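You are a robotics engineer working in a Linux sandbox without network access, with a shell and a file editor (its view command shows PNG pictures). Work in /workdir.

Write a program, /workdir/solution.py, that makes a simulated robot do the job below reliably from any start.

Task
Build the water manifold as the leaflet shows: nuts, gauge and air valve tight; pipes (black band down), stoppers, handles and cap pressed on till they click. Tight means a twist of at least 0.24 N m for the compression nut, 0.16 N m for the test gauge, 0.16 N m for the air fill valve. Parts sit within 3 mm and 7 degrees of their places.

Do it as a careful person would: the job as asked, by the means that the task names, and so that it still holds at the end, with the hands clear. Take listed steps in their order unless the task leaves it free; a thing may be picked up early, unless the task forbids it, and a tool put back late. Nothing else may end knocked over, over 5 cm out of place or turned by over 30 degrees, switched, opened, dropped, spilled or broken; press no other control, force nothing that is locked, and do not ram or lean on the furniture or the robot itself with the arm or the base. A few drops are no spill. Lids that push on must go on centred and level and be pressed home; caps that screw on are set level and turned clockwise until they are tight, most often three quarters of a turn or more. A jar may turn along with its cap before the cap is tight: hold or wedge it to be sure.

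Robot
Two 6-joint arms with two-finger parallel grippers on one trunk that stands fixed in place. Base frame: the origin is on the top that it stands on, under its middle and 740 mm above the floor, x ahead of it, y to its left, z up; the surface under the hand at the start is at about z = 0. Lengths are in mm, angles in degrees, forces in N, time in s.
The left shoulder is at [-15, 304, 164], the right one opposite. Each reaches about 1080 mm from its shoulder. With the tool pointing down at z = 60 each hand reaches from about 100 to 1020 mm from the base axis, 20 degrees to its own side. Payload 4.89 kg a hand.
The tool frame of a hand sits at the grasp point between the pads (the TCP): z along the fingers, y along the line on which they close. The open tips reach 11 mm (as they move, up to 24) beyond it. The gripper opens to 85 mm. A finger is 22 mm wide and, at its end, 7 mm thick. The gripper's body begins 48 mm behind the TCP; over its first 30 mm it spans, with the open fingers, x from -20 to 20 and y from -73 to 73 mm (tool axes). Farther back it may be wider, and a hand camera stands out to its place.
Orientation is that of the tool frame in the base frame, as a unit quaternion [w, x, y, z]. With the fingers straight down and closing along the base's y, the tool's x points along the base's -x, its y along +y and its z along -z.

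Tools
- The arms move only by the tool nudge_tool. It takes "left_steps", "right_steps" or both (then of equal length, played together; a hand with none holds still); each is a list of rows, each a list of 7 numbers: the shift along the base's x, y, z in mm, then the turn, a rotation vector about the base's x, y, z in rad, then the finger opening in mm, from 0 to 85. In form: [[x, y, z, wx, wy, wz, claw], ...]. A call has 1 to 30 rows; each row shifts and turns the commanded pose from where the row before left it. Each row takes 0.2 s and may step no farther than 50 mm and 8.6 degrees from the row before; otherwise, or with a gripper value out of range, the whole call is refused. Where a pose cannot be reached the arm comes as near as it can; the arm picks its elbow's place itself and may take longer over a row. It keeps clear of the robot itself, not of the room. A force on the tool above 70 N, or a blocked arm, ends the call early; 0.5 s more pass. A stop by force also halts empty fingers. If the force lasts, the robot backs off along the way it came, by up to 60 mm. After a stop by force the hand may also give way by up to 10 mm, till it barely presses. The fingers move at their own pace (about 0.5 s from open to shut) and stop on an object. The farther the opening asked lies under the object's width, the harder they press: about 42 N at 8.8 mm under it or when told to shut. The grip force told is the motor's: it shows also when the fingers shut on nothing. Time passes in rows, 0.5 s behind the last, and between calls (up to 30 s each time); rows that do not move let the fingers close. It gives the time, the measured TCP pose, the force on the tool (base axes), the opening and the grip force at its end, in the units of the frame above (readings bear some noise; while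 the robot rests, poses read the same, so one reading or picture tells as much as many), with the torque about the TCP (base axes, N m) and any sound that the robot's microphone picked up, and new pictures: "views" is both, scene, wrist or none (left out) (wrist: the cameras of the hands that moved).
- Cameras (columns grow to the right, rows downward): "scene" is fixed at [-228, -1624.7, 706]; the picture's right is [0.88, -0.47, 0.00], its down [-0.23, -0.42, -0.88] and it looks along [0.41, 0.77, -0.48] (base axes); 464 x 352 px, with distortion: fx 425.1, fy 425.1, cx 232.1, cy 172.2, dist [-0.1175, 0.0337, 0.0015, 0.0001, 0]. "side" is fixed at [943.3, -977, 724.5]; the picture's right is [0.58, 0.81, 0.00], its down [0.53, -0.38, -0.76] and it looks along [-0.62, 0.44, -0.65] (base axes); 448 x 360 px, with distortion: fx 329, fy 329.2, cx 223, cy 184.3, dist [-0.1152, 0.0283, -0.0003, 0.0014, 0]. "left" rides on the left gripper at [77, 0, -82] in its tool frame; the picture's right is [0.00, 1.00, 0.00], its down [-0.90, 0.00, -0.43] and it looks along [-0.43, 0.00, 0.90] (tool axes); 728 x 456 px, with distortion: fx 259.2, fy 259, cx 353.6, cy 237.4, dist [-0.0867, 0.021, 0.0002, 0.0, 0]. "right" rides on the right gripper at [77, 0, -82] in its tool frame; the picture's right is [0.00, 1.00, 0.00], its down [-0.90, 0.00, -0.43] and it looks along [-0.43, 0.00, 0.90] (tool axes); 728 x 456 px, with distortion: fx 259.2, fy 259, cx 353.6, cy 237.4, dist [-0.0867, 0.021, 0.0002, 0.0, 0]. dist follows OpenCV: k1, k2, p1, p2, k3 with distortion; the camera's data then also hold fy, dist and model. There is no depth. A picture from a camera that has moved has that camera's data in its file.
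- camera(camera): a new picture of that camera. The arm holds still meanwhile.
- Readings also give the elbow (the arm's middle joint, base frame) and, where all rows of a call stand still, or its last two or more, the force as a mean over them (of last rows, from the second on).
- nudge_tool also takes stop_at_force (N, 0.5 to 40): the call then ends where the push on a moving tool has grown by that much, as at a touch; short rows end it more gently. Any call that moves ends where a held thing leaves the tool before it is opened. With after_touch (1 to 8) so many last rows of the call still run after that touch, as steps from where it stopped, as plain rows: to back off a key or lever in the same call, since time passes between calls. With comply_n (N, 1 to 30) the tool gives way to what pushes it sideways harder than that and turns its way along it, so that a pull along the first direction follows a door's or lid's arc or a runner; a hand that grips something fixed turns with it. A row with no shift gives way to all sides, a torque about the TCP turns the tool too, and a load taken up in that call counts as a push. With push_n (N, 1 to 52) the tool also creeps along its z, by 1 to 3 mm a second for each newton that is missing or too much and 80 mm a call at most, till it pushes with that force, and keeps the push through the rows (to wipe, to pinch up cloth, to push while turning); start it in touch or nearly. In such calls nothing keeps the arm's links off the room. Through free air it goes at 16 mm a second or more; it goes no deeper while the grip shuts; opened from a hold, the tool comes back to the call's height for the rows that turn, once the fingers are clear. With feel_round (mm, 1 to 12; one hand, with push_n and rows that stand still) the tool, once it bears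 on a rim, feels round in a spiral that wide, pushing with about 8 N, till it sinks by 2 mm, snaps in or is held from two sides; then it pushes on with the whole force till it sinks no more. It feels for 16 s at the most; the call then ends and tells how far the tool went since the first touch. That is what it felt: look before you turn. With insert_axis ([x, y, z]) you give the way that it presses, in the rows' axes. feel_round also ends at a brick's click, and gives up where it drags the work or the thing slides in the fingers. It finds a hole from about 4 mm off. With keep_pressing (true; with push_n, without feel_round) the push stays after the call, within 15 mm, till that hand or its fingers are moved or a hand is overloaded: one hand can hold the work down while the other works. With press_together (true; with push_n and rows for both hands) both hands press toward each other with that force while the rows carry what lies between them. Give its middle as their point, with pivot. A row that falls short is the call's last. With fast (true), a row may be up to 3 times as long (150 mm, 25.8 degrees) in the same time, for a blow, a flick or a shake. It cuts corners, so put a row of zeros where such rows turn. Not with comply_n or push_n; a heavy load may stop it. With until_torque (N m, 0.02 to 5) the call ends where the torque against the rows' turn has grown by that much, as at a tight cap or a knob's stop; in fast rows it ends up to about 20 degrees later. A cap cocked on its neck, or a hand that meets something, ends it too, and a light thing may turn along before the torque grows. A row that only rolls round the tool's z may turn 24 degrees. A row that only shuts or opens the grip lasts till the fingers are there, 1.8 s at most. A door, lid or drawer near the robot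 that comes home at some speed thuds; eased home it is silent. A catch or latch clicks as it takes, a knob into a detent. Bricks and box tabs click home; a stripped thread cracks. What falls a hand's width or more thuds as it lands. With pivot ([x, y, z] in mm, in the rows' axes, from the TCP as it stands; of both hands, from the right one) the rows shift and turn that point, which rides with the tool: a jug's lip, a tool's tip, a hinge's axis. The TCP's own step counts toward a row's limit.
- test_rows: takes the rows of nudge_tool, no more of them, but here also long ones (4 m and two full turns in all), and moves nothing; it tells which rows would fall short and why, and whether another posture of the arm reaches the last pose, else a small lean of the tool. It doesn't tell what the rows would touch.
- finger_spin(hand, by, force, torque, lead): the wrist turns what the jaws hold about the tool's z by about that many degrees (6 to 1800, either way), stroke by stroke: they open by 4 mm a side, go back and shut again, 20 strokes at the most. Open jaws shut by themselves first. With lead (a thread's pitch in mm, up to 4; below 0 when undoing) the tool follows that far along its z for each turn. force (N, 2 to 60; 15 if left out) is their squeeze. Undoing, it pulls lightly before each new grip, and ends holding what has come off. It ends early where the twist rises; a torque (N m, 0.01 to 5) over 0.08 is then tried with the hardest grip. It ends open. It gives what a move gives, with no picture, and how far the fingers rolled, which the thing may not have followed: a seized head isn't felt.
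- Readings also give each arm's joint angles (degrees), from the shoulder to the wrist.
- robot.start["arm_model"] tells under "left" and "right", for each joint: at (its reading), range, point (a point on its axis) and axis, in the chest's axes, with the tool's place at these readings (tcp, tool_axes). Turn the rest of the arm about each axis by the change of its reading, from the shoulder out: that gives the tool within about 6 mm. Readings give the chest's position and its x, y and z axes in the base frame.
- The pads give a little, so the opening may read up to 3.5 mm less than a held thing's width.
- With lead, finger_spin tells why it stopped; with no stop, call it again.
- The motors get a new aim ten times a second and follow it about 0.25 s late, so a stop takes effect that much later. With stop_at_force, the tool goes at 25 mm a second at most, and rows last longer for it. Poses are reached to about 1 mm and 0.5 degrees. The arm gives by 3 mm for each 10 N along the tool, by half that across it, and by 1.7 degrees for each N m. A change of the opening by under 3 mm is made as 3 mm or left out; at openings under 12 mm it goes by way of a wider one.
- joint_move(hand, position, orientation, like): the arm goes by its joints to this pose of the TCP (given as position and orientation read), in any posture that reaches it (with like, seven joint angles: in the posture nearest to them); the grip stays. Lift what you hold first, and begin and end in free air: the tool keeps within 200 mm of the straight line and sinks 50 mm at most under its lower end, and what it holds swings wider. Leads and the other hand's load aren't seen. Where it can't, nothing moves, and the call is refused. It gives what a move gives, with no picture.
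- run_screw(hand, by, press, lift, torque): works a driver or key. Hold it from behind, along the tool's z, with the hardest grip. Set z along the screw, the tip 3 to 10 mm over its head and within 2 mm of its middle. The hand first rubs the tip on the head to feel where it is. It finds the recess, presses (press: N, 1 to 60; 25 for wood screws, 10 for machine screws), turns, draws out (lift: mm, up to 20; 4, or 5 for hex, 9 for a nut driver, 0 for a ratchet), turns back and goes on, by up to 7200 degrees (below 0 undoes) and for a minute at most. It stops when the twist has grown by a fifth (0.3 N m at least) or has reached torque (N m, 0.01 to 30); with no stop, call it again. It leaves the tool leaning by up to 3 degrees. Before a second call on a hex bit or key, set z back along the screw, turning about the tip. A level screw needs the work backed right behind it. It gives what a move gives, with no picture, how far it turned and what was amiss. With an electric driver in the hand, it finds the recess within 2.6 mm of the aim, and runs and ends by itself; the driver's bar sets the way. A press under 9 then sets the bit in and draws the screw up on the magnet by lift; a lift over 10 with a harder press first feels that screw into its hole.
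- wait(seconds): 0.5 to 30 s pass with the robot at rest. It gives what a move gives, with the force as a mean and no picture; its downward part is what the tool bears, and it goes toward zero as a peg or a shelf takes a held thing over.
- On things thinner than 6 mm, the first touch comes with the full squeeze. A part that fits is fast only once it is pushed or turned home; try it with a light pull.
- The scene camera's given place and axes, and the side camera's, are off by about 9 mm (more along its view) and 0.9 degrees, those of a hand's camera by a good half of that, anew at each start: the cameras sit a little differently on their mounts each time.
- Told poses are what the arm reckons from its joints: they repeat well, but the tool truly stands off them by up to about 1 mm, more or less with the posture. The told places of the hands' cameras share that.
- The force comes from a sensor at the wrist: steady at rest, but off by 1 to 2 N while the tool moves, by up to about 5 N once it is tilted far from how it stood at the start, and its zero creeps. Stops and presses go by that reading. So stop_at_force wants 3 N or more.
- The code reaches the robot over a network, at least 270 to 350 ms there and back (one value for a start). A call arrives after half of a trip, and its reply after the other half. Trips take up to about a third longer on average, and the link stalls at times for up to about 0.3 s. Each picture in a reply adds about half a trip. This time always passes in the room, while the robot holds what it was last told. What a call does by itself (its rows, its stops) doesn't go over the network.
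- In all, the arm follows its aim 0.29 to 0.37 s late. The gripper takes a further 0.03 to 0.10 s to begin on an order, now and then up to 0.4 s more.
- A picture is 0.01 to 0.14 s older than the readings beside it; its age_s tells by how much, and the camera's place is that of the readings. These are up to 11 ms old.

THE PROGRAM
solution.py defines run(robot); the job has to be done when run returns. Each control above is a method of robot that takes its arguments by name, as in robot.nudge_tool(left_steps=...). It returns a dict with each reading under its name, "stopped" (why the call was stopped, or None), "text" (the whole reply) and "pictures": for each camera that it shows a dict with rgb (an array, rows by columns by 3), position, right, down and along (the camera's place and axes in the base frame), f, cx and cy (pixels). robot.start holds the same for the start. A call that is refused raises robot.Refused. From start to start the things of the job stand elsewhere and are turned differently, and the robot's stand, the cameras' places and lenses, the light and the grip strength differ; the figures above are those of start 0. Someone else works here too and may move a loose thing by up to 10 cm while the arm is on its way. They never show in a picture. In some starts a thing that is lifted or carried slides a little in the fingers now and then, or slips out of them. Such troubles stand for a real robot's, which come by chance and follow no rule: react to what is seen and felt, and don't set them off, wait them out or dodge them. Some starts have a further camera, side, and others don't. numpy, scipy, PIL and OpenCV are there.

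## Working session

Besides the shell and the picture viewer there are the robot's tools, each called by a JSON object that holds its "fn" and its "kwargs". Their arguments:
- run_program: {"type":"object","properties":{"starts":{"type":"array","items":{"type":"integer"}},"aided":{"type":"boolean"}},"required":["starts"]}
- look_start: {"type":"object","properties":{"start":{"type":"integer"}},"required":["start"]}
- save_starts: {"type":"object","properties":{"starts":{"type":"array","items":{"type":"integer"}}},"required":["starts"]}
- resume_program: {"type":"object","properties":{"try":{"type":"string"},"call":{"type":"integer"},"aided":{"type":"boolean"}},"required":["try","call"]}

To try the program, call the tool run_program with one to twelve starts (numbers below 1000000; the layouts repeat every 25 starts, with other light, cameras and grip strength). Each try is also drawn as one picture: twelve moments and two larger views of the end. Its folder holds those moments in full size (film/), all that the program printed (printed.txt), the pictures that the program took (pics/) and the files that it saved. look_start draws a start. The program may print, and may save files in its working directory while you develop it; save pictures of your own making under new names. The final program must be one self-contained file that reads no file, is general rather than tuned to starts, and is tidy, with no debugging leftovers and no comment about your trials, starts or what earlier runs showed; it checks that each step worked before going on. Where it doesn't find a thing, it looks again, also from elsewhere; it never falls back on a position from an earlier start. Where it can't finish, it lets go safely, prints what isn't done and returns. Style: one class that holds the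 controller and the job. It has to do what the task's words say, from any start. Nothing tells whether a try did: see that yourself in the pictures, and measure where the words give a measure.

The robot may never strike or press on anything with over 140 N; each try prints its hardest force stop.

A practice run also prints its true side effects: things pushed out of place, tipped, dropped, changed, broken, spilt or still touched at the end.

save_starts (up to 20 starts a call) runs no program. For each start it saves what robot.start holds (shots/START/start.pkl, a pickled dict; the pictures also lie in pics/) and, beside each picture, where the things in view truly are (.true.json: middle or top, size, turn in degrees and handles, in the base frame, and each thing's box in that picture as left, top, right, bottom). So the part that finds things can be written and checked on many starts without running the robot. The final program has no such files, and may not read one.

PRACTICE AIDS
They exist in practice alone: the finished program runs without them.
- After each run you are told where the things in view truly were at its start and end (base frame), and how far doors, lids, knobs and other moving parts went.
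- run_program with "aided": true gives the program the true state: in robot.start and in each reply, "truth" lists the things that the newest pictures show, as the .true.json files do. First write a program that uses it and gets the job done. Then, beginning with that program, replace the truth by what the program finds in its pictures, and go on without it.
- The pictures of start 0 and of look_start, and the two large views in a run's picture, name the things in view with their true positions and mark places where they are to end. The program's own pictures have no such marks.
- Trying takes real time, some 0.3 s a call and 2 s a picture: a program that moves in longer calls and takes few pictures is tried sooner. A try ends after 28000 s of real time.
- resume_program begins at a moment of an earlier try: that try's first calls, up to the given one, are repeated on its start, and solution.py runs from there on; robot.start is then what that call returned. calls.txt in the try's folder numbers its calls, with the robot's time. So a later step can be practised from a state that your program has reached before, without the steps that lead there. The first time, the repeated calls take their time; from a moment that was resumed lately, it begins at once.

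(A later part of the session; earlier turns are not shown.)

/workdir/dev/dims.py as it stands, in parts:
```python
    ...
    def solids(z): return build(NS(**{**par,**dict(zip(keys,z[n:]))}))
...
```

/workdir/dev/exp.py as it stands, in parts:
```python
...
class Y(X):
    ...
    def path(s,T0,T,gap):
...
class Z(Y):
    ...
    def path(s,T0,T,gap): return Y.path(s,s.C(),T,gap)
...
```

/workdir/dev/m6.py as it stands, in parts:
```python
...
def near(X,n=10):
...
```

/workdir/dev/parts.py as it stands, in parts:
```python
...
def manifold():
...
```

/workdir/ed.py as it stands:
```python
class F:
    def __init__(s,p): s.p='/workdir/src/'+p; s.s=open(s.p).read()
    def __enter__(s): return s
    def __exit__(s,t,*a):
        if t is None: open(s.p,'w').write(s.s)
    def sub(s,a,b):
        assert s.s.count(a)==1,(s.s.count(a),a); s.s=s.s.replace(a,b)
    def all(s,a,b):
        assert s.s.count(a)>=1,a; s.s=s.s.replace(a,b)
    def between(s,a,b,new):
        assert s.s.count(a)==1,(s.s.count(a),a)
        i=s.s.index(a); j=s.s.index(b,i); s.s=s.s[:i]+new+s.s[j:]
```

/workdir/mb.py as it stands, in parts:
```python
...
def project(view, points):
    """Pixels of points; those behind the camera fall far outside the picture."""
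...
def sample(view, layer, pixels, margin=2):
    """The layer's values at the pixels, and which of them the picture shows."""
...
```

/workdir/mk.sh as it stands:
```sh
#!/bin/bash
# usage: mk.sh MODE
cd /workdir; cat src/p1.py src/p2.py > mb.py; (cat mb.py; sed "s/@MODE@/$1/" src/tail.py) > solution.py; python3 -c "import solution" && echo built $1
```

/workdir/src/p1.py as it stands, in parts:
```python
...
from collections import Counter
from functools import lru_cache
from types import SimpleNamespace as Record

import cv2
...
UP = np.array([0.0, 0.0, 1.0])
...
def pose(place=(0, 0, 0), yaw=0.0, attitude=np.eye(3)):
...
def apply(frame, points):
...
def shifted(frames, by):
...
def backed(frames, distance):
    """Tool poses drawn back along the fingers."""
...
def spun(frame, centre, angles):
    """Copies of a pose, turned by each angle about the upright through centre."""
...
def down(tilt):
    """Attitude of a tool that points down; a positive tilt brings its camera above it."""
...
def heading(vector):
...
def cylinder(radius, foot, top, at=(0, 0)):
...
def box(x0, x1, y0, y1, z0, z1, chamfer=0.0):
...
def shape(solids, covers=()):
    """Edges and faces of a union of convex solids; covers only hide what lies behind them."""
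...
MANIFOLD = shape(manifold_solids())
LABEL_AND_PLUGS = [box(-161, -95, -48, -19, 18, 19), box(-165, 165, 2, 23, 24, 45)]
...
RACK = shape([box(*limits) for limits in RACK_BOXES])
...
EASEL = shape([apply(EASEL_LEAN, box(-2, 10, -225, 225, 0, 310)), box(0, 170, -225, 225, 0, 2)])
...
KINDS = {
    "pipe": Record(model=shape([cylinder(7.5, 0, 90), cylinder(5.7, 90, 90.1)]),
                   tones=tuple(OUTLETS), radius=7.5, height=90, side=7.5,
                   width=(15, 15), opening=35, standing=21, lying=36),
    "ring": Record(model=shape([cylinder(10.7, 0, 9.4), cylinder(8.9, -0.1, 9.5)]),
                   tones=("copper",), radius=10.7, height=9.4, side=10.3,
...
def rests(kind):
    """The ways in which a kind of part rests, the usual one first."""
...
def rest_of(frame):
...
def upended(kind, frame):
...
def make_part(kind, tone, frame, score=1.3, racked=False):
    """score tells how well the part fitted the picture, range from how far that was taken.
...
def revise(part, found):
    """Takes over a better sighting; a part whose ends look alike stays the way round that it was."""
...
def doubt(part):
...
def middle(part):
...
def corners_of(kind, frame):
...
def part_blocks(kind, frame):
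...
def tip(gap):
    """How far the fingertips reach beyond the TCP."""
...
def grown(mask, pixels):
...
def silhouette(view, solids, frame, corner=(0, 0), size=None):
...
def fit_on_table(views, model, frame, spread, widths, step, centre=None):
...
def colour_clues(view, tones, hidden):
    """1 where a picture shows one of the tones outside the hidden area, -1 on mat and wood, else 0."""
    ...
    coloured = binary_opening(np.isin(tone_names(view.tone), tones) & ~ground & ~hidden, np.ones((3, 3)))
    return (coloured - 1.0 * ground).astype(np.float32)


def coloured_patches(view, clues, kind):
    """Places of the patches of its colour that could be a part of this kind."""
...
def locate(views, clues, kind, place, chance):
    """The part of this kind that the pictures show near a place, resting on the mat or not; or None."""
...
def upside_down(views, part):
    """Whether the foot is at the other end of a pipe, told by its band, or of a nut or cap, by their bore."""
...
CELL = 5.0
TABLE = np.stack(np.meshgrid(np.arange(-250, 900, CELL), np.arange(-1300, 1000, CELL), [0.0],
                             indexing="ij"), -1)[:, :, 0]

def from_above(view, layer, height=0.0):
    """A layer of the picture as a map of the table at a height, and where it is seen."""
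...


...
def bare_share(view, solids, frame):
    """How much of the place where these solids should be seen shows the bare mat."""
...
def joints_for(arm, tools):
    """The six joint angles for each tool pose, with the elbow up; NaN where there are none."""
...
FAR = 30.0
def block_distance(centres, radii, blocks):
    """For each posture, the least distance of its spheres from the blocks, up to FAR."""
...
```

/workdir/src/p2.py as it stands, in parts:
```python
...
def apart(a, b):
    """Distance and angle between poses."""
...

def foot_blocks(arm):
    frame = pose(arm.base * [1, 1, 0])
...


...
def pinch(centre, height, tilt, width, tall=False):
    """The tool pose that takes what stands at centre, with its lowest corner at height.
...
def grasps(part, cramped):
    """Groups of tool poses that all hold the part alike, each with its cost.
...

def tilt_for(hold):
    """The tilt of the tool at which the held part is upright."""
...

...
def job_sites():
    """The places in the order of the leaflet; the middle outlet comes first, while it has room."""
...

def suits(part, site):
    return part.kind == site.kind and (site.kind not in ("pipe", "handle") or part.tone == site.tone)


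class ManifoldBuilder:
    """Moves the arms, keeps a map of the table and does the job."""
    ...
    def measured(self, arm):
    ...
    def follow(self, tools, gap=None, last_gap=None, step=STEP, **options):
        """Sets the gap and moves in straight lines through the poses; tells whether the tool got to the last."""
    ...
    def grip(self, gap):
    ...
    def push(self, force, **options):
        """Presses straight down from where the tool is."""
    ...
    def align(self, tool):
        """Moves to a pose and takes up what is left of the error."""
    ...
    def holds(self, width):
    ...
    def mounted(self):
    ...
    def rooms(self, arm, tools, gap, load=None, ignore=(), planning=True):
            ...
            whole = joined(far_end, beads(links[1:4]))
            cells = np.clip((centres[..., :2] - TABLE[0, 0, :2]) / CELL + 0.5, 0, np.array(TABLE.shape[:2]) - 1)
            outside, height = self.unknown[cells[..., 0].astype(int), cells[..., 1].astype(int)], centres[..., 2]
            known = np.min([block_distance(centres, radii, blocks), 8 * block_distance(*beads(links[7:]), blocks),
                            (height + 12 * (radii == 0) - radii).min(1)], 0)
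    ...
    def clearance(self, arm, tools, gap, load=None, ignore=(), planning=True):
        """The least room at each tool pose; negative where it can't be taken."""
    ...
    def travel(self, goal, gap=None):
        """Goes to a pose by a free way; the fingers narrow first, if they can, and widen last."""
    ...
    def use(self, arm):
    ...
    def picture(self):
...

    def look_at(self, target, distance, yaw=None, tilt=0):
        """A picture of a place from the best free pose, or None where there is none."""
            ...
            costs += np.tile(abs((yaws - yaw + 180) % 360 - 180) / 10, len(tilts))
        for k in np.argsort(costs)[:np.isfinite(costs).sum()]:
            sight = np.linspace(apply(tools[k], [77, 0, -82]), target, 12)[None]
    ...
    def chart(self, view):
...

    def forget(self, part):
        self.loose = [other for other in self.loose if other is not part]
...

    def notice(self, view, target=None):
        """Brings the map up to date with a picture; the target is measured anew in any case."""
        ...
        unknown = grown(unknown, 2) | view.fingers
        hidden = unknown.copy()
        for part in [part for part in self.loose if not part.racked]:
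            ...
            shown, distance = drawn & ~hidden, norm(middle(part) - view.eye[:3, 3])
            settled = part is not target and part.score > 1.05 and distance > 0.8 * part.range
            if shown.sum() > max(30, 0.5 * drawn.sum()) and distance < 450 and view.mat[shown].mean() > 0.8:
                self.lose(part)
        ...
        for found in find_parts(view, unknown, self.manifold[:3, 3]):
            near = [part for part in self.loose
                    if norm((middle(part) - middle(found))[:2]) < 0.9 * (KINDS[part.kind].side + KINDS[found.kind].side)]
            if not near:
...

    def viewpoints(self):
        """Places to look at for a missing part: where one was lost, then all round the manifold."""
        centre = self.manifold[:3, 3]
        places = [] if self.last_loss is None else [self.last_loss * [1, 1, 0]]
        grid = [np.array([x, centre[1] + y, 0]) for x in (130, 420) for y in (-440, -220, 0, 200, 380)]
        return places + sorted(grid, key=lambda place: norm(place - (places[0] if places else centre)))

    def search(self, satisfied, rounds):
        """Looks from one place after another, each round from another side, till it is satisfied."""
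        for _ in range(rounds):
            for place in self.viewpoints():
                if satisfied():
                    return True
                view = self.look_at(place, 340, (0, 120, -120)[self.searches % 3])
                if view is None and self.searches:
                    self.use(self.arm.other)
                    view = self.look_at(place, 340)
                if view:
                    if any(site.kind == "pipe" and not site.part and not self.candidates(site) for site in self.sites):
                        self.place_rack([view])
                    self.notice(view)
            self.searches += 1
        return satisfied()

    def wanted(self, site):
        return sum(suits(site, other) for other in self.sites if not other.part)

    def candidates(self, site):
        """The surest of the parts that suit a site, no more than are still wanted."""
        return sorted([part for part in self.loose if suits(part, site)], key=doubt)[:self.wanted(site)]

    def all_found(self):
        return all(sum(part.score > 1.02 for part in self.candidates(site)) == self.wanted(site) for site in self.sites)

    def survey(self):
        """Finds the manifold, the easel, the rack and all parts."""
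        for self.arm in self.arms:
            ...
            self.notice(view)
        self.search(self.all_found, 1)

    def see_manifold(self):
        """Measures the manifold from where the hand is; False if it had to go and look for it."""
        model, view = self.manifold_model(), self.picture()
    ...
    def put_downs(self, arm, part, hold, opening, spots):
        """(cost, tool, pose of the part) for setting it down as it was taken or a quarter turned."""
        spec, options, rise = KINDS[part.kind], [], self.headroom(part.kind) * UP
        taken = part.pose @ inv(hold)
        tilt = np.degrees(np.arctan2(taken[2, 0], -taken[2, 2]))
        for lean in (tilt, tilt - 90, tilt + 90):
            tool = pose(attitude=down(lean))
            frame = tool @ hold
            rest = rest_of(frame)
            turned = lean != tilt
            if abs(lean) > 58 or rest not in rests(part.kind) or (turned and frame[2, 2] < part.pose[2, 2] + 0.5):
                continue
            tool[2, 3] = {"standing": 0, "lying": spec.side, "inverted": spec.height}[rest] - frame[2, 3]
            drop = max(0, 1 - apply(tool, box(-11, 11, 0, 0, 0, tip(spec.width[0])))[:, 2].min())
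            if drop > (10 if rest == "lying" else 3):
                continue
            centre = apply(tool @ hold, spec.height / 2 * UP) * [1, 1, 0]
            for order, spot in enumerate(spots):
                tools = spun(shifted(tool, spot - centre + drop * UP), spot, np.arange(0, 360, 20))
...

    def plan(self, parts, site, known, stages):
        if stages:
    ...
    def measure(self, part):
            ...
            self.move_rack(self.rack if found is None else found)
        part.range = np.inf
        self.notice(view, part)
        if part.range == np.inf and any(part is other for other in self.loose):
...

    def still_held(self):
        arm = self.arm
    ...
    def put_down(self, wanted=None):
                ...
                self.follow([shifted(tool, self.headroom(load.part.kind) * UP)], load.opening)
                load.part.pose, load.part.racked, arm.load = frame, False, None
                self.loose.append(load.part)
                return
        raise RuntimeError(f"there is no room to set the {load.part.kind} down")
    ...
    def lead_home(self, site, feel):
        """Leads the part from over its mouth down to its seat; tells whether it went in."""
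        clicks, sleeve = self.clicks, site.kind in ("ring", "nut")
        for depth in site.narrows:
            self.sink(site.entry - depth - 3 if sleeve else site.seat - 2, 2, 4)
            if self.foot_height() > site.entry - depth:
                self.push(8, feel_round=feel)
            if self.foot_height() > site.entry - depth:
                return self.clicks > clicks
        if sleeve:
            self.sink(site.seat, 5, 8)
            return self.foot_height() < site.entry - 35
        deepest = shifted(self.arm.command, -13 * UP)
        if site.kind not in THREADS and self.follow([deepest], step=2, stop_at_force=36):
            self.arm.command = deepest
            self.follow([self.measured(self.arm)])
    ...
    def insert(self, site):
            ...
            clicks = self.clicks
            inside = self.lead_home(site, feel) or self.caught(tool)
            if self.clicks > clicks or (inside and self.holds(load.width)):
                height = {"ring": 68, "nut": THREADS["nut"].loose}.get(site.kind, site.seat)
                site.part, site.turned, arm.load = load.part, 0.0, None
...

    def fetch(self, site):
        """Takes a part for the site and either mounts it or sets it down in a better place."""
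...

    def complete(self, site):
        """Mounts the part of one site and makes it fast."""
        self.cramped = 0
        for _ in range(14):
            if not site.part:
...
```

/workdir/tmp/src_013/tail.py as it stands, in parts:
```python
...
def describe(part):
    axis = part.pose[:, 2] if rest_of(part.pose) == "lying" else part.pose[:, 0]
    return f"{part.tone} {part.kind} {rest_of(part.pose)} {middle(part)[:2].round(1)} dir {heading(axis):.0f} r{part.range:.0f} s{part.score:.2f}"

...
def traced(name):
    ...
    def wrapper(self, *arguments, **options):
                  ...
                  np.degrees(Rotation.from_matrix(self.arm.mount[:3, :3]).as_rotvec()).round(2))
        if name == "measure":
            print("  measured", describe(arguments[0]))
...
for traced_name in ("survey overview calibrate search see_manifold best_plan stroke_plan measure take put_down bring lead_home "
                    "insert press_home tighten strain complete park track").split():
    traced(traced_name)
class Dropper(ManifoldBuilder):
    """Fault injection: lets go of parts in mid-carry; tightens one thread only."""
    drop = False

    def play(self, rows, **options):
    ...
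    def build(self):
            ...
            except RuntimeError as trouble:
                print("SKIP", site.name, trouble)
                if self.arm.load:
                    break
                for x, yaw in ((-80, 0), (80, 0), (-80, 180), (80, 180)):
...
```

```bash
cd /workdir; cat > tmp/e4.py <<'E'
import sys; sys.path.insert(0,'/workdir')
from ed import F
with F('p1.py') as f:
    f.sub("from functools import lru_cache\n","from functools import lru_cache\nfrom itertools import product\n")
with F('p2.py') as f:
    f.sub('''def tilt_for(hold):''','''def rough_grasps(part):
    """Groups of grasps across or along the axis of a part in any pose; they only serve to move it."""
    spec, corners, groups = KINDS[part.kind], corners_of(part.kind, part.pose), []
    upright = abs(part.pose[2, 2]) > 0.9
    yaw = heading(part.pose[:, 0 if upright else 2])
    ways = [([yaw, yaw + 180], spec.lying), ([yaw - 90, yaw + 90], spec.height / 2)]
    if upright and part.kind != "handle":
        ways = [(np.arange(0, 360, 15), spec.lying)]
    for (yaws, along), slide in product(ways, (0, 22, -22, 40) if part.kind == "pipe" else (0,)):
        width = max(np.ptp(apply(pose(yaw=-yaw), corners)[:, 1]) for yaw in yaws)
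        askew = abs(width - np.array([2 * spec.radius, 2 * spec.side, spec.height])).min()
        centre = apply(part.pose, (along + slide) * UP)
        heights = np.arange(max(corners[:, 2].min() + 1.8, centre[2] - 10), centre[2] - 1, 3) if width < 62 else ()
        for height, tilt, aside in product(heights, (2, 22, -22, 45, -45), (0, 7, -7)):
            tools = spun(shifted(pinch(centre, height, tilt, min(width, 20)), [aside, 0, 0]), centre, yaws)
            groups.append(Record(tools=tools, width=(5, width), opening=round(width + 6),
                                 cost=(askew + height - heights[0] + abs(aside)) / 3 + abs(tilt) / 18 + abs(slide) / 25))
    return groups


def tilt_for(hold):''')
    f.sub('''    return part.kind == site.kind and (site.kind not in ("pipe", "handle") or part.tone == site.tone)
''','''    return part.kind == site.kind and part.tone in tones_for(site)
''')
    f.sub('''def suits(part, site):''','''def tones_for(site):
    return (site.tone,) if site.kind in ("pipe", "handle") else KINDS[site.kind].tones


def suits(part, site):''')
    f.sub("""        return sum(suits(site, other) for other in self.sites if not other.part)
""","""        return sum((other.kind, tones_for(other)) == (site.kind, tones_for(site)) for other in self.sites if not other.part)
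""")
    f.between("    def look_at(self","        for k in np.argsort(costs)[:np.isfinite",'''    def look_at(self, target, distance, yaw=None, tilt=0, farther=()):
        """A picture of a place from the best free pose, or None where there is none."""
        arm, tools, costs = self.arm, [], []
        yaws = np.arange(-180, 180, 30)
        for reach, lean in product((distance, *farther), (0, 10, 20, 35, -15, -30)):
            eye_to_tool = np.array([-77, 0, 82]) - reach * np.array([-0.14, 0, 0.99])
            tools.extend(spun(pose(target + down(lean) @ eye_to_tool, 0, down(lean)), target, yaws + (yaw or 0)))
            costs.extend((abs(yaws) * (yaw is not None) + abs(lean - tilt) + (reach - distance) / 5) / 10)
        joints = joints_for(arm, np.array(tools))
        costs = costs + self.effort(arm, joints)
''')
    f.between("    def notice(self","        hidden = unknown.copy()",'''    def fixtures(self, view, boards=True):
        """Where a picture shows the fingers and the things that are no loose parts, perhaps without their wood."""
        area = silhouette(view, self.manifold_model().skins[not boards:] + LABEL_AND_PLUGS, self.manifold)
        if self.rack is not None:
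            area |= silhouette(view, self.rack_model().skins[2 * (not boards):], self.rack)
        if self.easel is not None:
            area |= silhouette(view, EASEL.skins, self.easel)
        for arm in self.arms:
            area |= silhouette(view, [cylinder(75, 0, 60)], pose(arm.base * [1, 1, 0]))
        return grown(area, 2) | view.fingers

    def notice(self, view, target=None):
        """Brings the map up to date with a picture; the target is measured anew unless it was examined."""
        if bare_share(view, MANIFOLD.solids[:1], self.manifold) > 0.08:
            found = self.track(view, self.manifold_model(), self.manifold)
            self.manifold = self.manifold if found is None else found
        if self.rack is not None and bare_share(view, RACK.solids[:1], self.rack) > 0.1:
            found = self.track(view, self.rack_model(), self.rack)
            self.move_rack(self.rack if found is None else found)
        unknown = self.fixtures(view)
''')
    f.sub("""            settled = part is not target and part.score > 1.05 and distance > 0.8 * part.range
""","""            settled = part.examined or (part is not target and part.score > 1.05 and distance > 0.8 * part.range)
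""")
    f.between("            near = [part for part in self.loose\n","    def viewpoints(self):",'''            near = [part for part in self.loose if norm((middle(part) - middle(found))[:2])
                    < 0.9 * (KINDS[part.kind].side + KINDS[found.kind].side)]
            if not near:
                self.loose.append(found)
            elif not near[0].racked and (doubt(found) < 1.5 * doubt(near[0]) or near[0] is target):
                revise(near[0], found)
        self.chart(view)

    def clues(self, view, site):
        """Where a picture shows the colour of a site's part on something that is not known."""
        hidden = self.fixtures(view, boards=False)
        for part in self.loose:
            if part.sure:
                hidden |= grown(silhouette(view, KINDS[part.kind].model.solids, part.pose), 2)
        return colour_clues(view, tones_for(site), hidden)

    def examine(self, site, place):
        """Looks at a place from three sides for a site's part, however it lies; tells whether one is there."""
        views = []
        for yaw in (0, 120, 240):
            view = self.look_at(place, 200, yaw, -20, farther=(275,))
            if view:
                self.notice(view)
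                views.append(view)
        clues = [self.clues(view, site) for view in views]
        part = len(views) > 1 and locate(views, clues, site.kind, place, self.chance)
        if part:
            if part.kind in ("pipe", "nut", "cap") and upside_down(views, part):
                part.pose = upended(part.kind, part.pose)
            part.tone, part.range, part.sure, part.examined = tones_for(site)[0], 100.0, True, True
            self.loose = [other for other in self.loose if other.sure or gap_to(middle(other), part) > 4] + [part]
        return bool(part)

''')
    f.between("    def viewpoints(self):","    def wanted(self",'''    def viewpoints(self):
        """Places to look at for a missing part: where one was lost, then on and all round the manifold."""
        centre = self.manifold[:3, 3]
        grid = [np.array([x, centre[1] + y, 0]) for x in (130, 420) for y in (-440, -220, 0, 200, 380)]
        if self.last_loss is None:
            return sorted(grid, key=lambda place: norm(place - centre))
        places = [self.last_loss * [1, 1, 0], *apply(self.manifold, [[-90, 0, 0], [90, 0, 0]]), *grid]
        return sorted(places, key=lambda place: norm(place - places[0]))

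    def search(self, satisfied, rounds, site=None):
        """Looks from one place after another, each round from another side, till it is satisfied.

        Patches of the colour of the site's part are examined."""
        for _ in range(rounds):
            examined = []
            for place in self.viewpoints():
                if satisfied():
                    return True
                view = self.look_at(place, 340, (0, 120, -120)[self.searches % 3])
                if view is None and self.searches:
                    self.use(self.arm.other)
                    view = self.look_at(place, 340)
                if view is None:
                    continue
                if any(other.kind == "pipe" and not other.part and not self.candidates(other) for other in self.sites):
                    self.place_rack([view])
                self.notice(view)
                for patch in coloured_patches(view, self.clues(view, site), site.kind) if site else ():
                    fresh = all(norm(patch - other) > 40 for other in examined)
                    if fresh and self.unknown[cells_of(patch)] > 0 and not satisfied():
                        examined.append(patch)
                        self.examine(site, patch)
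            self.searches += 1
        return satisfied()

''')
    f.sub("""            cells = np.clip((centres[..., :2] - TABLE[0, 0, :2]) / CELL + 0.5, 0, np.array(TABLE.shape[:2]) - 1)
            outside, height = self.unknown[cells[..., 0].astype(int), cells[..., 1].astype(int)], centres[..., 2]
""","""            outside, height = self.unknown[cells_of(centres)], centres[..., 2]
""")
    f.sub("""        self.search(self.all_found, 1)
""","""        self.search(self.all_found, 1)
        for part in self.loose:
            part.sure = part.racked or (part.kind != "pipe" and rest_of(part.pose) == rests(part.kind)[0])
""")
    f.sub('''def foot_blocks(arm):''','''def gap_to(point, part):
    return block_distance(np.reshape(point, (1, 1, 3)), np.zeros(1), part_blocks(part.kind, part.pose))[0]


def foot_blocks(arm):''')
    f.between("        taken = part.pose @ inv(hold)","            centre = apply(tool @ hold, spec.height",'''        taken = part.pose @ inv(hold)
        leans = (tilt_for(hold) + np.arange(0, 360, 90) + 180) % 360 - 180
        if abs(hold[1, 2]) > 0.7:
            leans = [np.degrees(np.arctan2(taken[2, 0], -taken[2, 2]))]
        for lean in leans:
            tool = pose(attitude=down(lean))
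            frame = tool @ hold
            rest = rest_of(frame)
            if abs(lean) > 58 or not (part.stray or (rest in rests(part.kind) and frame[2, 2] > part.pose[2, 2] - 0.5)):
                continue
            tool[2, 3] = -corners_of(part.kind, frame)[:, 2].min()
            drop = max(0, 1 - apply(tool, box(-11, 11, 0, 0, 0, tip(spec.width[0])))[:, 2].min())
            if drop > (10 if rest == "lying" or part.stray else 3):
                continue
''')
    f.sub('''for setting it down as it was taken or a quarter turned."""''','''for setting it down as it was taken or more upright."""''')
    f.sub('''    def plan(self, parts, site, known, stages):''','''    def clearing_plan(self, part):
        """A way to take a part anyhow and set it down in the open, or None."""
        options = [(group.cost + self.switching(arm) + cost, arm, group, tool) for group in rough_grasps(part)
                   for arm in self.arms for cost, tool in self.picks(arm, part, group)[:1]]
        spots, stray = self.open_spots(part), part.stray
        part.stray = True
        for cost, arm, group, tool in sorted(options, key=lambda option: option[0]):
            for _, _, frame in self.put_downs(arm, part, inv(tool) @ part.pose, group.opening, spots):
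                return Record(cost=cost, arm=arm, part=part, group=group, tool=tool, rest=frame)
        part.stray = stray
        return None

    def plan(self, parts, site, known, stages):''')
    f.between("        part.range = np.inf\n","    def still_held(self):",'''        before = part.pose
        self.notice(view, part)
        if part.pose is before and not part.stray and self.knows(part):
            model = KINDS[part.kind].model
            found, quality = fit_on_table([view], model, part.pose, (3, 3, 6), (5, 4, 3, 2, 1.5), 1, middle(part))
            if quality > 0.4 and bare_share(view, model.solids, found) < 0.35:
                part.pose = found
            else:
                self.lose(part)
        return self.knows(part)

    def final_grasp(self, plan):
        """The planned grasp, brought up to date by a last look at the part; None if it no longer fits."""
        part, group, stray = plan.part, plan.group, plan.part.stray
        if not self.measure(part) or not part.sure or part.stray != stray:
            return None
        if stray:
            return plan.tool
        tools = np.concatenate([other.tools for other in grasps(part, self.cramped) if other.width == group.width])
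        distance, angle = apart(tools, plan.tool)
        best = np.argmin(distance + angle)
        room = self.clearance(self.arm, [tools[best], *self.ways_off(part, tools[best])], group.opening, ignore=[part])
        return tools[best] if distance[best] < 12 and angle[best] < 14 and room.min() > 1 else None

    def take(self, plan):
        """Picks the part up as planned; False if that came to nothing."""
        arm, part, group = self.arm, plan.part, plan.group
        if not self.travel(backed(plan.tool, self.standoff(part)), group.opening):
            return False
        tool, start = self.final_grasp(plan), arm.command
        if tool is None:
            return False
        if self.align(backed(tool, self.standoff(part) - 10)):
            self.follow([tool], step=5, stop_at_force=8)
        if apart(self.measured(arm), tool)[0] < 2.5:
            self.grip(0)
            if self.holds(group.width):
                hold = inv(self.measured(arm)) @ part.pose
                hold[1, 3] -= apply(hold, KINDS[part.kind].height / 2 * UP)[1]
                arm.load = Record(part=part, hold=hold, width=group.width, opening=group.opening)
                self.forget(part)
                self.follow([shifted(tool, self.lift(part))], step=20)
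                return self.still_held()
        self.follow([start], group.opening)
        self.notice(self.picture(), part)
        part.sure = part.racked
        return False

''')
    f.sub('''    def forget(self, part):''','''    def knows(self, part):
        return any(part is other for other in self.loose)

    def forget(self, part):''')
    f.sub("""                load.part.pose, load.part.racked, arm.load = frame, False, None
                self.loose.append(load.part)
""","""                part, arm.load = make_part(load.part.kind, load.part.tone, frame), None
                part.sure = wanted is not None and not load.part.stray
                self.loose.append(part)
""")
    f.between("    def fetch(self, site):","    def complete(self",'''    def find(self, site):
        """Makes sure that a part for the site is known and how it lies; False while that takes more looking."""
        if self.last_loss is not self.sought:
            self.search(lambda: len(self.candidates(site)) == self.wanted(site), 1, site)
            self.sought = self.last_loss
        if not self.search(lambda: bool(self.candidates(site)), 3, site):
            raise RuntimeError(f"no {site.name} is to be found")
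        for part in self.candidates(site):
            if not part.sure and self.knows(part):
                if not self.examine(site, middle(part)) and part.examined:
                    self.lose(part)
                part.sure = True
        parts = self.candidates(site)
        return bool(parts) and all(part.sure for part in parts)

    def choose(self, site):
        """The next move toward a site: strays are cleared first, and a part's neighbours if nothing else helps."""
        parts = sorted(self.candidates(site), key=lambda part: not part.stray)
        plan = self.clearing_plan(parts[0]) if parts[0].stray else self.best_plan(site)
        if plan or self.cramped < 2:
            return plan
        around = [part for part in self.loose if not part.racked and gap_to(middle(part), parts[0]) < FAR]
        around.sort(key=lambda part: gap_to(middle(part), parts[0]))
        return next(filter(None, map(self.clearing_plan, around)), None)

    def fetch(self, site):
        """Takes a part for the site and either mounts it or sets it down in a better place."""
        if not self.find(site):
            return
        plan = self.choose(site)
        if plan is None:
            if self.cramped == 2:
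                self.search(lambda: False, 1)
                for part in self.candidates(site):
                    part.sure = part.racked
            self.cramped = min(self.cramped + 1, 2)
            return
        self.use(plan.arm)
        if self.take(plan):
            if plan.rest is None:
                self.insert(site)
            else:
                self.put_down(plan.rest)

''')
    f.sub("for _ in range(14):","for _ in range(18):")
    f.between("        for depth in site.narrows:","        deepest = ",'''        for depth in site.narrows:
            self.sink(site.entry - depth - 3 if sleeve else site.seat - 2, 2, 4)
            if self.foot_height() > site.entry - depth and self.holds(width):
                self.push(8, feel_round=feel)
            if not self.holds(width):
                return self.foot_height() < site.entry - 2
            if self.foot_height() > site.entry - depth:
                return self.clicks > clicks
        if sleeve:
            self.sink(site.seat, 5, 8)
            return self.foot_height() < site.entry - 35 or not self.holds(width)
''')
    f.sub('''        clicks, sleeve = self.clicks, site.kind in ("ring", "nut")
''','''        clicks, sleeve, width = self.clicks, site.kind in ("ring", "nut"), self.arm.load.width
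''')
    f.sub("""            inside = self.lead_home(site, feel) or self.caught(tool)
            if self.clicks > clicks or (inside and self.holds(load.width)):
""","""            if self.lead_home(site, feel) or self.caught(tool):
""")
with F('p1.py') as f:
    f.sub('''def from_above(view''','''def cells_of(points):
    cells = np.clip((points[..., :2] - TABLE[0, 0, :2]) / CELL + 0.5, 0, np.array(TABLE.shape[:2]) - 1)
    return tuple(np.moveaxis(cells.astype(int), -1, 0))


def from_above(view''')
with F('tail.py') as f:
    f.sub("""    def search(self, satisfied, rounds):
        return super().search(satisfied, 1 if rounds == 1 else 0)""","""    def search(self, satisfied, rounds, site=None):
        return super().search(satisfied, 1 if rounds == 1 or not self.skipped else 0, site)""")
    f.sub("    drop = False\n","    drop = skipped = False\n")
    f.sub('''                print("SKIP", site.name, trouble)
''','''                print("SKIP", site.name, trouble)
                self.skipped = True
''')
    f.sub("insert press_home tighten strain complete park track","insert press_home tighten strain complete park track examine clearing_plan caught back_out")
    f.sub('''r{part.range:.0f} s{part.score:.2f}"''','''r{part.range:.0f} s{part.score:.2f}" + (
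        "" if part.sure else " UNSURE") + (" EX" if part.examined else "") + (
        f" STRAY z{middle(part)[2]:.1f} up{part.pose[2, 2]:.2f}" if part.stray else "")''')
    f.sub('''        if name == "measure":''','''        if name == "examine" and result:
            print("  examined", describe(self.loose[-1]))
        if name == "measure":''')
E
python3 tmp/e4.py; ./mk.sh full; python3 -m pyflakes mb.py 2>&1 | head; wc -l mb.py
```

```text
built full
python3.13: No module named pyflakes
2102 mb.py
```

```bash
cd /workdir; python3 - <<'E'
from ed import F
with F('p2.py') as f:
    f.sub("""                return Record(cost=cost, arm=arm, part=part, group=group, tool=tool, rest=frame)
        part.stray = stray""","""                part.examined = True
                return Record(cost=cost, arm=arm, part=part, group=group, tool=tool, rest=frame)
        part.stray = stray""")
E
./mk.sh full; cd tmp; cat > st.py <<'E'
from tape import *
import mb,re
from fake import Fake
def builder_at(run,call):
    """state saved next after the call (sites mounted then), with new fields"""
    ks=sorted(int(re.search(r'state_(\d+)',p).group(1)) for p in glob.glob(f'/workdir/runs/{run}/state_*.pkl'))
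    k=[k for k in ks if k<=call]
    st=pickle.load(open(f'/workdir/runs/{run}/'+(f'state_{k[-1]}.pkl' if k else 'survey.pkl'),'rb'))
    b=mb.ManifoldBuilder(Fake(0)); sites=b.sites; vars(b).update({k:v for k,v in st.items() if k in vars(b)})
    for s in b.sites: s.narrows=[o for o in sites if o.name==s.name][0].narrows
    for p in b.loose+b.mounted():
        for k,v in dict(sure=True,examined=False,stray=False).items(): vars(p).setdefault(k,v)
    return b
CASES=[('229',[262,-609,27],87,'blue pipe'),('231',[215,-20,7],433,'white handle'),('235',[390,-331,16],238,'white nut'),('235',[440,182,19],334,'white stopper'),('235',[355,-9,21],407,'red handle'),('236',[370,-8,29],45,'red pipe'),('238',[451,34,13],290,'white stopper'),('239',[360,-14,65],31,'white pipe'),('239',[450,121,7],91,'red pipe'),('240',[151,-95,7],32,'white pipe'),('240',[243,-173,34],529,'white stopper'),('229',[195,-444,7],49,'red pipe'),('236',None,454,'valve')]
def case(k):
    run,c,k0,name=CASES[k]; run='013_start'+run; b=builder_at(run,k0); site=[s for s in mb.job_sites() if s.name==name][0]
    if c is None: c=apply(b.rack,[-70,30,15])
    c=np.array(c,float)
    same=[p for p in b.loose if mb.suits(p,site)]
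    if same and site.kind not in('nut','stopper','ring'): b.forget(same[0])
    rows=[]
    for s in shots(load(run)):
        if k0<=s[0]<k0+45 and norm(np.array(s[2]['position'])-c)<480:
            v=view_of(s,[a for a in b.arms if a.name==s[1]][0].mount)
            if sample(v,v.mat,project(v,c),40)[1]: rows.append(v)
    rows.sort(key=lambda v:norm(v.eye[:3,3]-c)); views=[]
    for v in rows:
        d=(v.eye[:3,3]-c)/norm(v.eye[:3,3]-c)
        if d[2]>0.6 and all(d@((w.eye[:3,3]-c)/norm(w.eye[:3,3]-c))<0.94 for w in views) and len(views)<3: views.append(v)
    return b,site,c,views,rows
if __name__=='__main__':
    ims=[]; out={}
    for k in (map(int,sys.argv[1:]) if sys.argv[1:] else range(len(CASES))):
        b,site,c,views,rows=case(k)
        P=[[p for p in coloured_patches(v,b.clues(v,site),site.kind) if b.unknown[cells_of(p)]>0] for v in rows]
        clues=[b.clues(v,site) for v in views]; t=time.process_time()
        part=locate(views,clues,site.kind,c+[8,-8,0],b.chance) if views else None
        print(k,CASES[k][0],site.name,c.round(),[round(norm(v.eye[:3,3]-c)) for v in views],'hits',''.join(str(int(any(norm((p-c)[:2])<45 for p in q))) for q in P),'false',''.join(str(sum(norm((p-c)[:2])>45 for p in q)) for q in P),
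              part and (middle(part).round(1),part.pose[:3,2].round(2),round(part.score,2),'stray' if part.stray else rest_of(part.pose), site.kind in('pipe','nut','cap') and upside_down(views,part)),f'{time.process_time()-t:.1f}s',flush=True)
        out[k]=part
        for j in range(3):
            if j>=len(views): ims+=[np.zeros((130,260,3),np.uint8)]; continue
            v=views[j]; h=int(259/norm(v.eye[:3,3]-c)*(30+KINDS[site.kind].height*0.35)); x0,y0=np.clip(project(v,c).astype(int)-h,0,[728-2*h,456-2*h]); z=65/h
            im=cv2.resize(v.bgr[y0:y0+2*h,x0:x0+2*h],(130,130),interpolation=cv2.INTER_CUBIC); m=cv2.resize(((clues[j][y0:y0+2*h,x0:x0+2*h]+1)*110).astype(np.uint8),(130,130),interpolation=0)
            if part: overlay(im,v,KINDS[site.kind].model,part.pose,(255,255,0),1.5,z,(x0,y0))
            text(im,str(k),(2,10)); ims.append(np.hstack([im,np.dstack([m]*3)]))
    ims+=[ims[0]*0]*(-len(ims)%6); cv2.imwrite('a.png',np.vstack([np.hstack(ims[i:i+6]) for i in range(0,len(ims),6)])); pickle.dump(out,open('strays.pkl','wb'))
E
export OMP_NUM_THREADS=1; python3 st.py
```

```text
built full
0 229 blue pipe [ 262. -609.   27.] [142, 282, 343] hits 111111111 false 010000000 (array([ 261.1, -608.5,   26.9]), array([-0.19, -0.98, -0.01]), np.float64(1.15), 'stray', np.False_) 0.5s
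1 231 white handle [215. -20.   7.] [188, 309, 315] hits 111111100111 false 100003101531 (array([215.5, -20.1,   7. ]), array([1.  , 0.08, 0.  ]), np.float64(0.9), 'lying', False) 0.6s
2 235 white nut [ 390. -331.   16.] [331, 347, 406] hits 1111111 false 1353401 (array([ 389.8, -330.1,   15.7]), array([0.19, 0.98, 0.  ]), np.float64(0.98), 'lying', np.False_) 0.7s
3 235 white stopper [440. 182.  19.] [324, 363, 399] hits 1111111 false 0030043 None 0.4s
4 235 red handle [355.  -9.  21.] [292, 331, 343] hits 111110111 false 000000000 (array([354.8,  -8.6,  19. ]), array([ 0.34, -0.89, -0.3 ]), np.float64(1.03), 'stray', False) 0.3s
5 236 red pipe [370.  -8.  29.] [282, 311, 331] hits 111111111111111 false 000000000000000 (array([370.7,  -8.3,  27. ]), array([-1.  ,  0.08, -0.03]), np.float64(1.17), 'stray', np.True_) 0.4s
6 238 white stopper [451.  34.  13.] [261, 333, 334] hits 1111001 false 1010104 (array([450.1,  34.2,  12. ]), array([0.48, 0.05, 0.88]), np.float64(0.79), 'stray', False) 0.5s
7 239 white pipe [360. -14.  65.] [221, 246, 285] hits 111111110000 false 000020001100 (array([359.6, -14.1,  64.8]), array([-0.01,  0.  ,  1.  ]), np.float64(0.74), 'stray', np.False_) 0.4s
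8 239 red pipe [450. 121.   7.] [336, 373, 386] hits 00000 false 00000 None 0.5s
9 240 white pipe [151. -95.   7.] [290, 336, 355] hits 1111111110 false 4000101113 (array([150.9, -94.7,   7.5]), array([-0.98,  0.19,  0.  ]), np.float64(1.2), 'lying', np.False_) 0.4s
10 240 white stopper [ 243. -173.   34.] [312, 329, 379] hits 111110 false 775146 (array([ 243.2, -172.9,   32.7]), array([-0.01, -0.03, -1.  ]), np.float64(0.82), 'stray', False) 0.4s
11 229 red pipe [ 195. -444.    7.] [327, 340, 346] hits 111111111 false 000000000 (array([ 194.6, -444. ,    7.5]), array([-0.76,  0.65,  0.  ]), np.float64(1.24), 'lying', np.True_) 0.4s
12 236 valve [349. 119.  15.] [322, 339, 360] hits 1111111111 false 4111012144 (array([364. , 110. ,  11.7]), array([0.63, 0.78, 0.  ]), np.float64(1.0), 'lying', False) 0.7s
```

View /workdir/tmp/a.png

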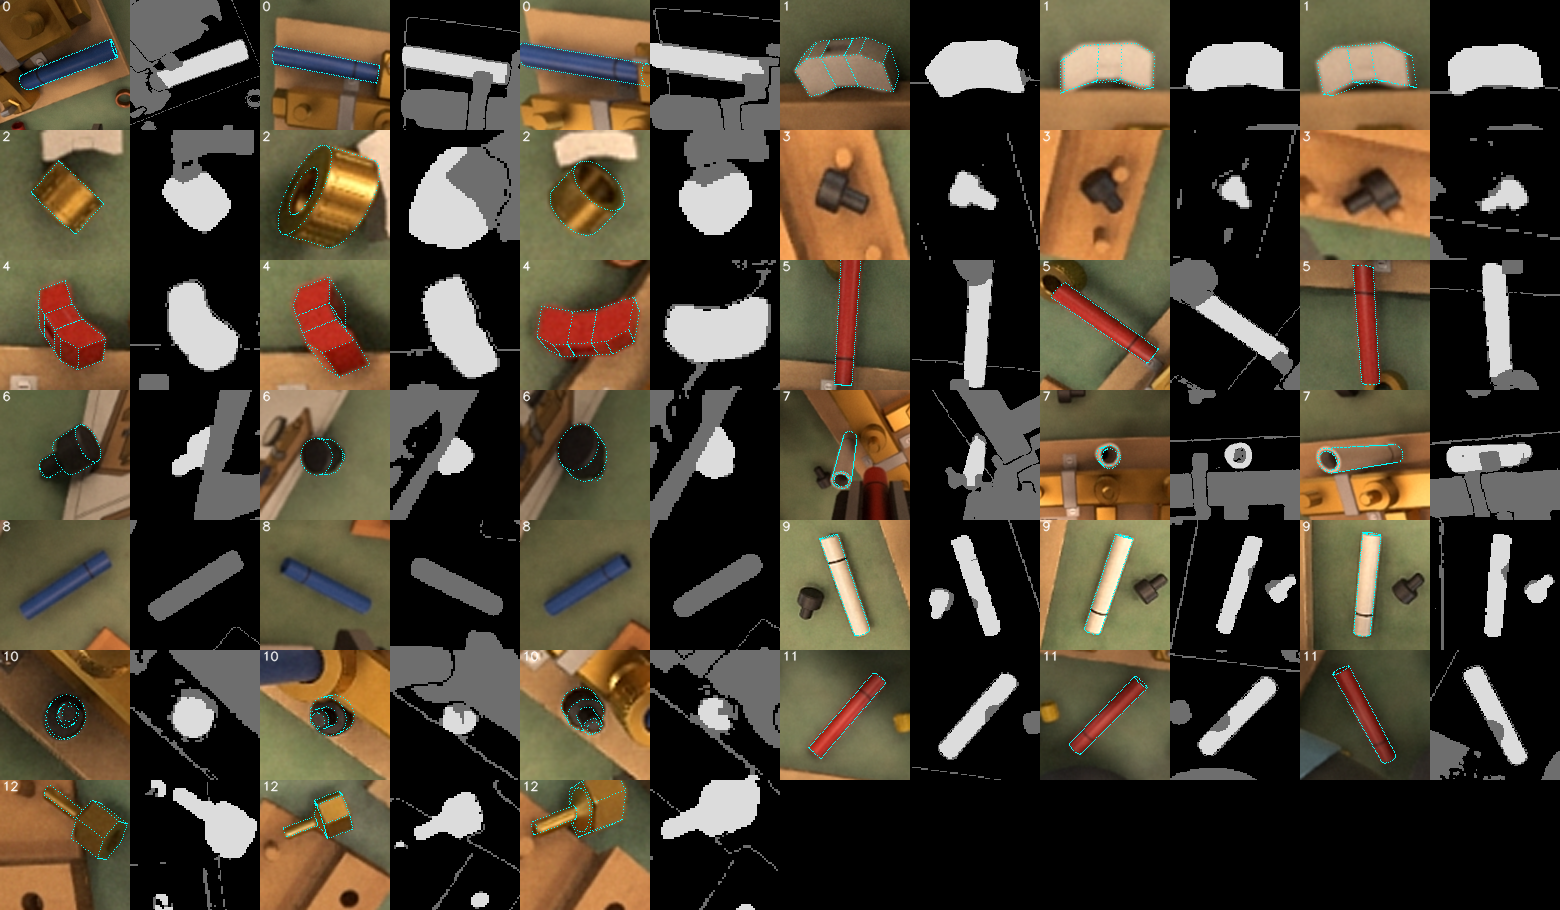

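```bash
cd /workdir; python3 - <<'E'
from ed import F
with F('p1.py') as f:
    f.sub("return (coloured - 1.0 * ground).astype(np.float32)","return (coloured - 1.0 * ~grown(~ground, 1)).astype(np.float32)")
E
./mk.sh full; cd tmp; sed -i "s/91,'red pipe'/91,'blue pipe'/" st.py; export OMP_NUM_THREADS=1; python3 st.py | cut -c1-200; cat > fp.py <<'E'
from st import *
# false patches: use end-of-skip states, look for a kind that is not missing
ims=[]
for run,k0 in (('235',300),('240',120),('229',120),('231',470),('239',130),('238',330),('236',90)):
    run='013_start'+run; ks=sorted(int(re.search(r'state_(\d+)',p).group(1)) for p in glob.glob(f'/workdir/runs/{run}/state_*.pkl'))
    b=builder_at(run,0); Sh=[s for s in shots(load(run)) if s[0]<(ks[0]-12)]
    V=[view_of(s,[a for a in b.arms if a.name==s[1]][0].mount) for s in Sh[:12]]
    for name in ('white stopper','white pipe','white handle','white ring','white nut','cap','gauge','blue handle','red pipe'):
        site=[s for s in mb.job_sites() if s.name==name][0]; C=[b.clues(v,site) for v in V]; seen=[]; res=[]
        for v,c in zip(V,C):
            for p in coloured_patches(v,c,site.kind):
                if b.unknown[cells_of(p)]>0 and all(norm(p-q)>40 for q in seen):
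                    seen.append(p); ok=[j for j,w in enumerate(V) if sample(w,w.mat,project(w,p),30)[1]]; ok.sort(key=lambda j:norm(V[j].eye[:3,3]-p)); ok=ok[:3]
                    part=len(ok)>1 and locate([V[j] for j in ok],[C[j] for j in ok],site.kind,p,b.chance)
                    res.append(f'{part.score:.2f}' if part else '-')
                    if part or len(ims)<50 and b.chance.random()<0.3:
                        x0,y0=np.clip(project(v,p).astype(int)-40,0,[648,376]); im=cv2.resize(v.bgr[y0:y0+80,x0:x0+80],(130,130))
                        if part: overlay(im,v,KINDS[site.kind].model,part.pose,(255,255,0),1.5,130/80,(x0,y0))
                        text(im,f'{run[-3:]} {site.kind} {res[-1]}',(2,10),sc=0.35); ims.append(im)
        print(run[-3:],name,' '.join(res),end=' | ',flush=True)
    print()
from ms import grid; grid(ims[:84],12,'a.png')
E
python3 fp.py
```

```text
built full
0 229 blue pipe [ 262. -609.   27.] [142, 282, 343] hits 111111111 false 010000000 (array([ 260.8, -609.8,   27.2]), array([-0.19, -0.98, -0.03]), np.float64(1.09), 'stray', np.False_) 0.5s
1 231 white handle [215. -20.   7.] [188, 309, 315] hits 111111100111 false 100003101531 (array([215.5, -20.1,   7. ]), array([1.  , 0.08, 0.  ]), np.float64(0.93), 'lying', False) 0.5s
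2 235 white nut [ 390. -331.   16.] [331, 347, 406] hits 1111111 false 1353401 (array([ 389.8, -330.1,   15.7]), array([0.19, 0.98, 0.  ]), np.float64(0.99), 'lying', np.False_) 0.7s
3 235 white stopper [440. 182.  19.] [324, 363, 399] hits 1111111 false 0030043 None 0.4s
4 235 red handle [355.  -9.  21.] [292, 331, 343] hits 111110111 false 000000000 (array([354.8,  -8.6,  19. ]), array([ 0.33, -0.89, -0.3 ]), np.float64(1.04), 'stray', False) 0.2s
5 236 red pipe [370.  -8.  29.] [282, 311, 331] hits 111111111111111 false 000000000000000 (array([370.7,  -8.3,  26.9]), array([-1.  ,  0.08, -0.03]), np.float64(1.18), 'stray', np.True_) 0.4s
6 238 white stopper [451.  34.  13.] [261, 333, 334] hits 1111001 false 1010104 (array([450.1,  34.2,  11.9]), array([0.48, 0.06, 0.88]), np.float64(0.86), 'stray', False) 0.5s
7 239 white pipe [360. -14.  65.] [221, 246, 285] hits 111111110000 false 000020001100 (array([360.9, -12.7,  64.1]), array([-0.02, -0.02,  1.  ]), np.float64(0.81), 'stray', np.False_) 0.4s
8 239 blue pipe [450. 121.   7.] [336, 373, 386] hits 11111 false 00000 (array([450.7, 120.7,   7.5]), array([-0.46, -0.89,  0.  ]), np.float64(1.21), 'lying', np.True_) 0.4s
9 240 white pipe [151. -95.   7.] [290, 336, 355] hits 1111111110 false 4000101113 (array([150.9, -94.7,   7.5]), array([-0.98,  0.19,  0.  ]), np.float64(1.23), 'lying', np.False_) 0.4s
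10 240 white stopper [ 243. -173.   34.] [312, 329, 379] hits 111110 false 775146 (array([ 243.2, -172.9,   32.6]), array([-0.01, -0.03, -1.  ]), np.float64(0.9), 'stray', False) 0.4s
11 229 red pipe [ 195. -444.    7.] [327, 340, 346] hits 111111111 false 000000000 (array([ 194.6, -444. ,    7.5]), array([-0.76,  0.65,  0.  ]), np.float64(1.24), 'lying', np.True_) 0.4s
12 236 valve [349. 119.  15.] [322, 339, 360] hits 1111111111 false 4111012144 (array([364. , 110. ,  11.7]), array([0.63, 0.78, 0.  ]), np.float64(1.03), 'lying', False) 0.7s
235 white stopper - 0.52 0.46 - - - - | 235 white pipe 0.50 0.59 - - - 0.62 - | 235 white handle - 0.52 0.53 - - - - | 235 white ring - - - - 0.56 0.53 - - - - | 235 white nut - - - - - - - - | 235 cap - | 235 gauge - 0.63 - - | 235 blue handle 0.56 - - | 235 red pipe  | 
240 white stopper - - - - - - - - - - - - - - | 240 white pipe - - - - 0.52 - - - - - | 240 white handle - - - - - - - - - - - | 240 white ring - - - - - - - | 240 white nut - - - - | 240 cap  | 240 gauge - - - - - - - - - | 240 blue handle - - - - - | 240 red pipe  | 
229 white stopper - - - - - - - - - - | 229 white pipe - - - - - | 229 white handle 0.47 - - - - - - - - | 229 white ring - - - - - - 0.45 - - | 229 white nut - - - - - - - - - | 229 cap  | 229 gauge - - - - | 229 blue handle - | 229 red pipe  | 
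231 white stopper - 0.48 - 0.41 - 0.43 - - - - - | 231 white pipe - - 0.49 - - - 0.62 - | 231 white handle - 0.55 - - - - - - 0.67 - | 231 white ring - - - - - - - - - - - - - | 231 white nut - - - - - - - - - - | 231 cap  | 231 gauge - - - - - - | 231 blue handle - - - - | 231 red pipe  | 
239 white stopper - - - - - - | 239 white pipe 0.58 - - | 239 white handle - - - - - | 239 white ring - - - - - - - - - | 239 white nut - - - - - | 239 cap  | 239 gauge - - - - | 239 blue handle - | 239 red pipe  | 
238 white stopper - - 0.50 - - - 0.42 - - - | 238 white pipe - 0.55 - - - 0.66 | 238 white handle 0.48 0.57 - - 0.68 - 0.53 0.58 | 238 white ring - - - - - - - - - - | 238 white nut - - - - - - - - - 0.44 | 238 cap  | 238 gauge - - - - | 238 blue handle - - | 238 red pipe  | 
236 white stopper - - - - 0.53 | 236 white pipe - 0.53 | 236 white handle - - 0.43 - | 236 white ring - - - - - - - | 236 white nut - - - - - | 236 cap  | 236 gauge - 0.63 | 236 blue handle 0.41 - | 236 red pipe  | 
```

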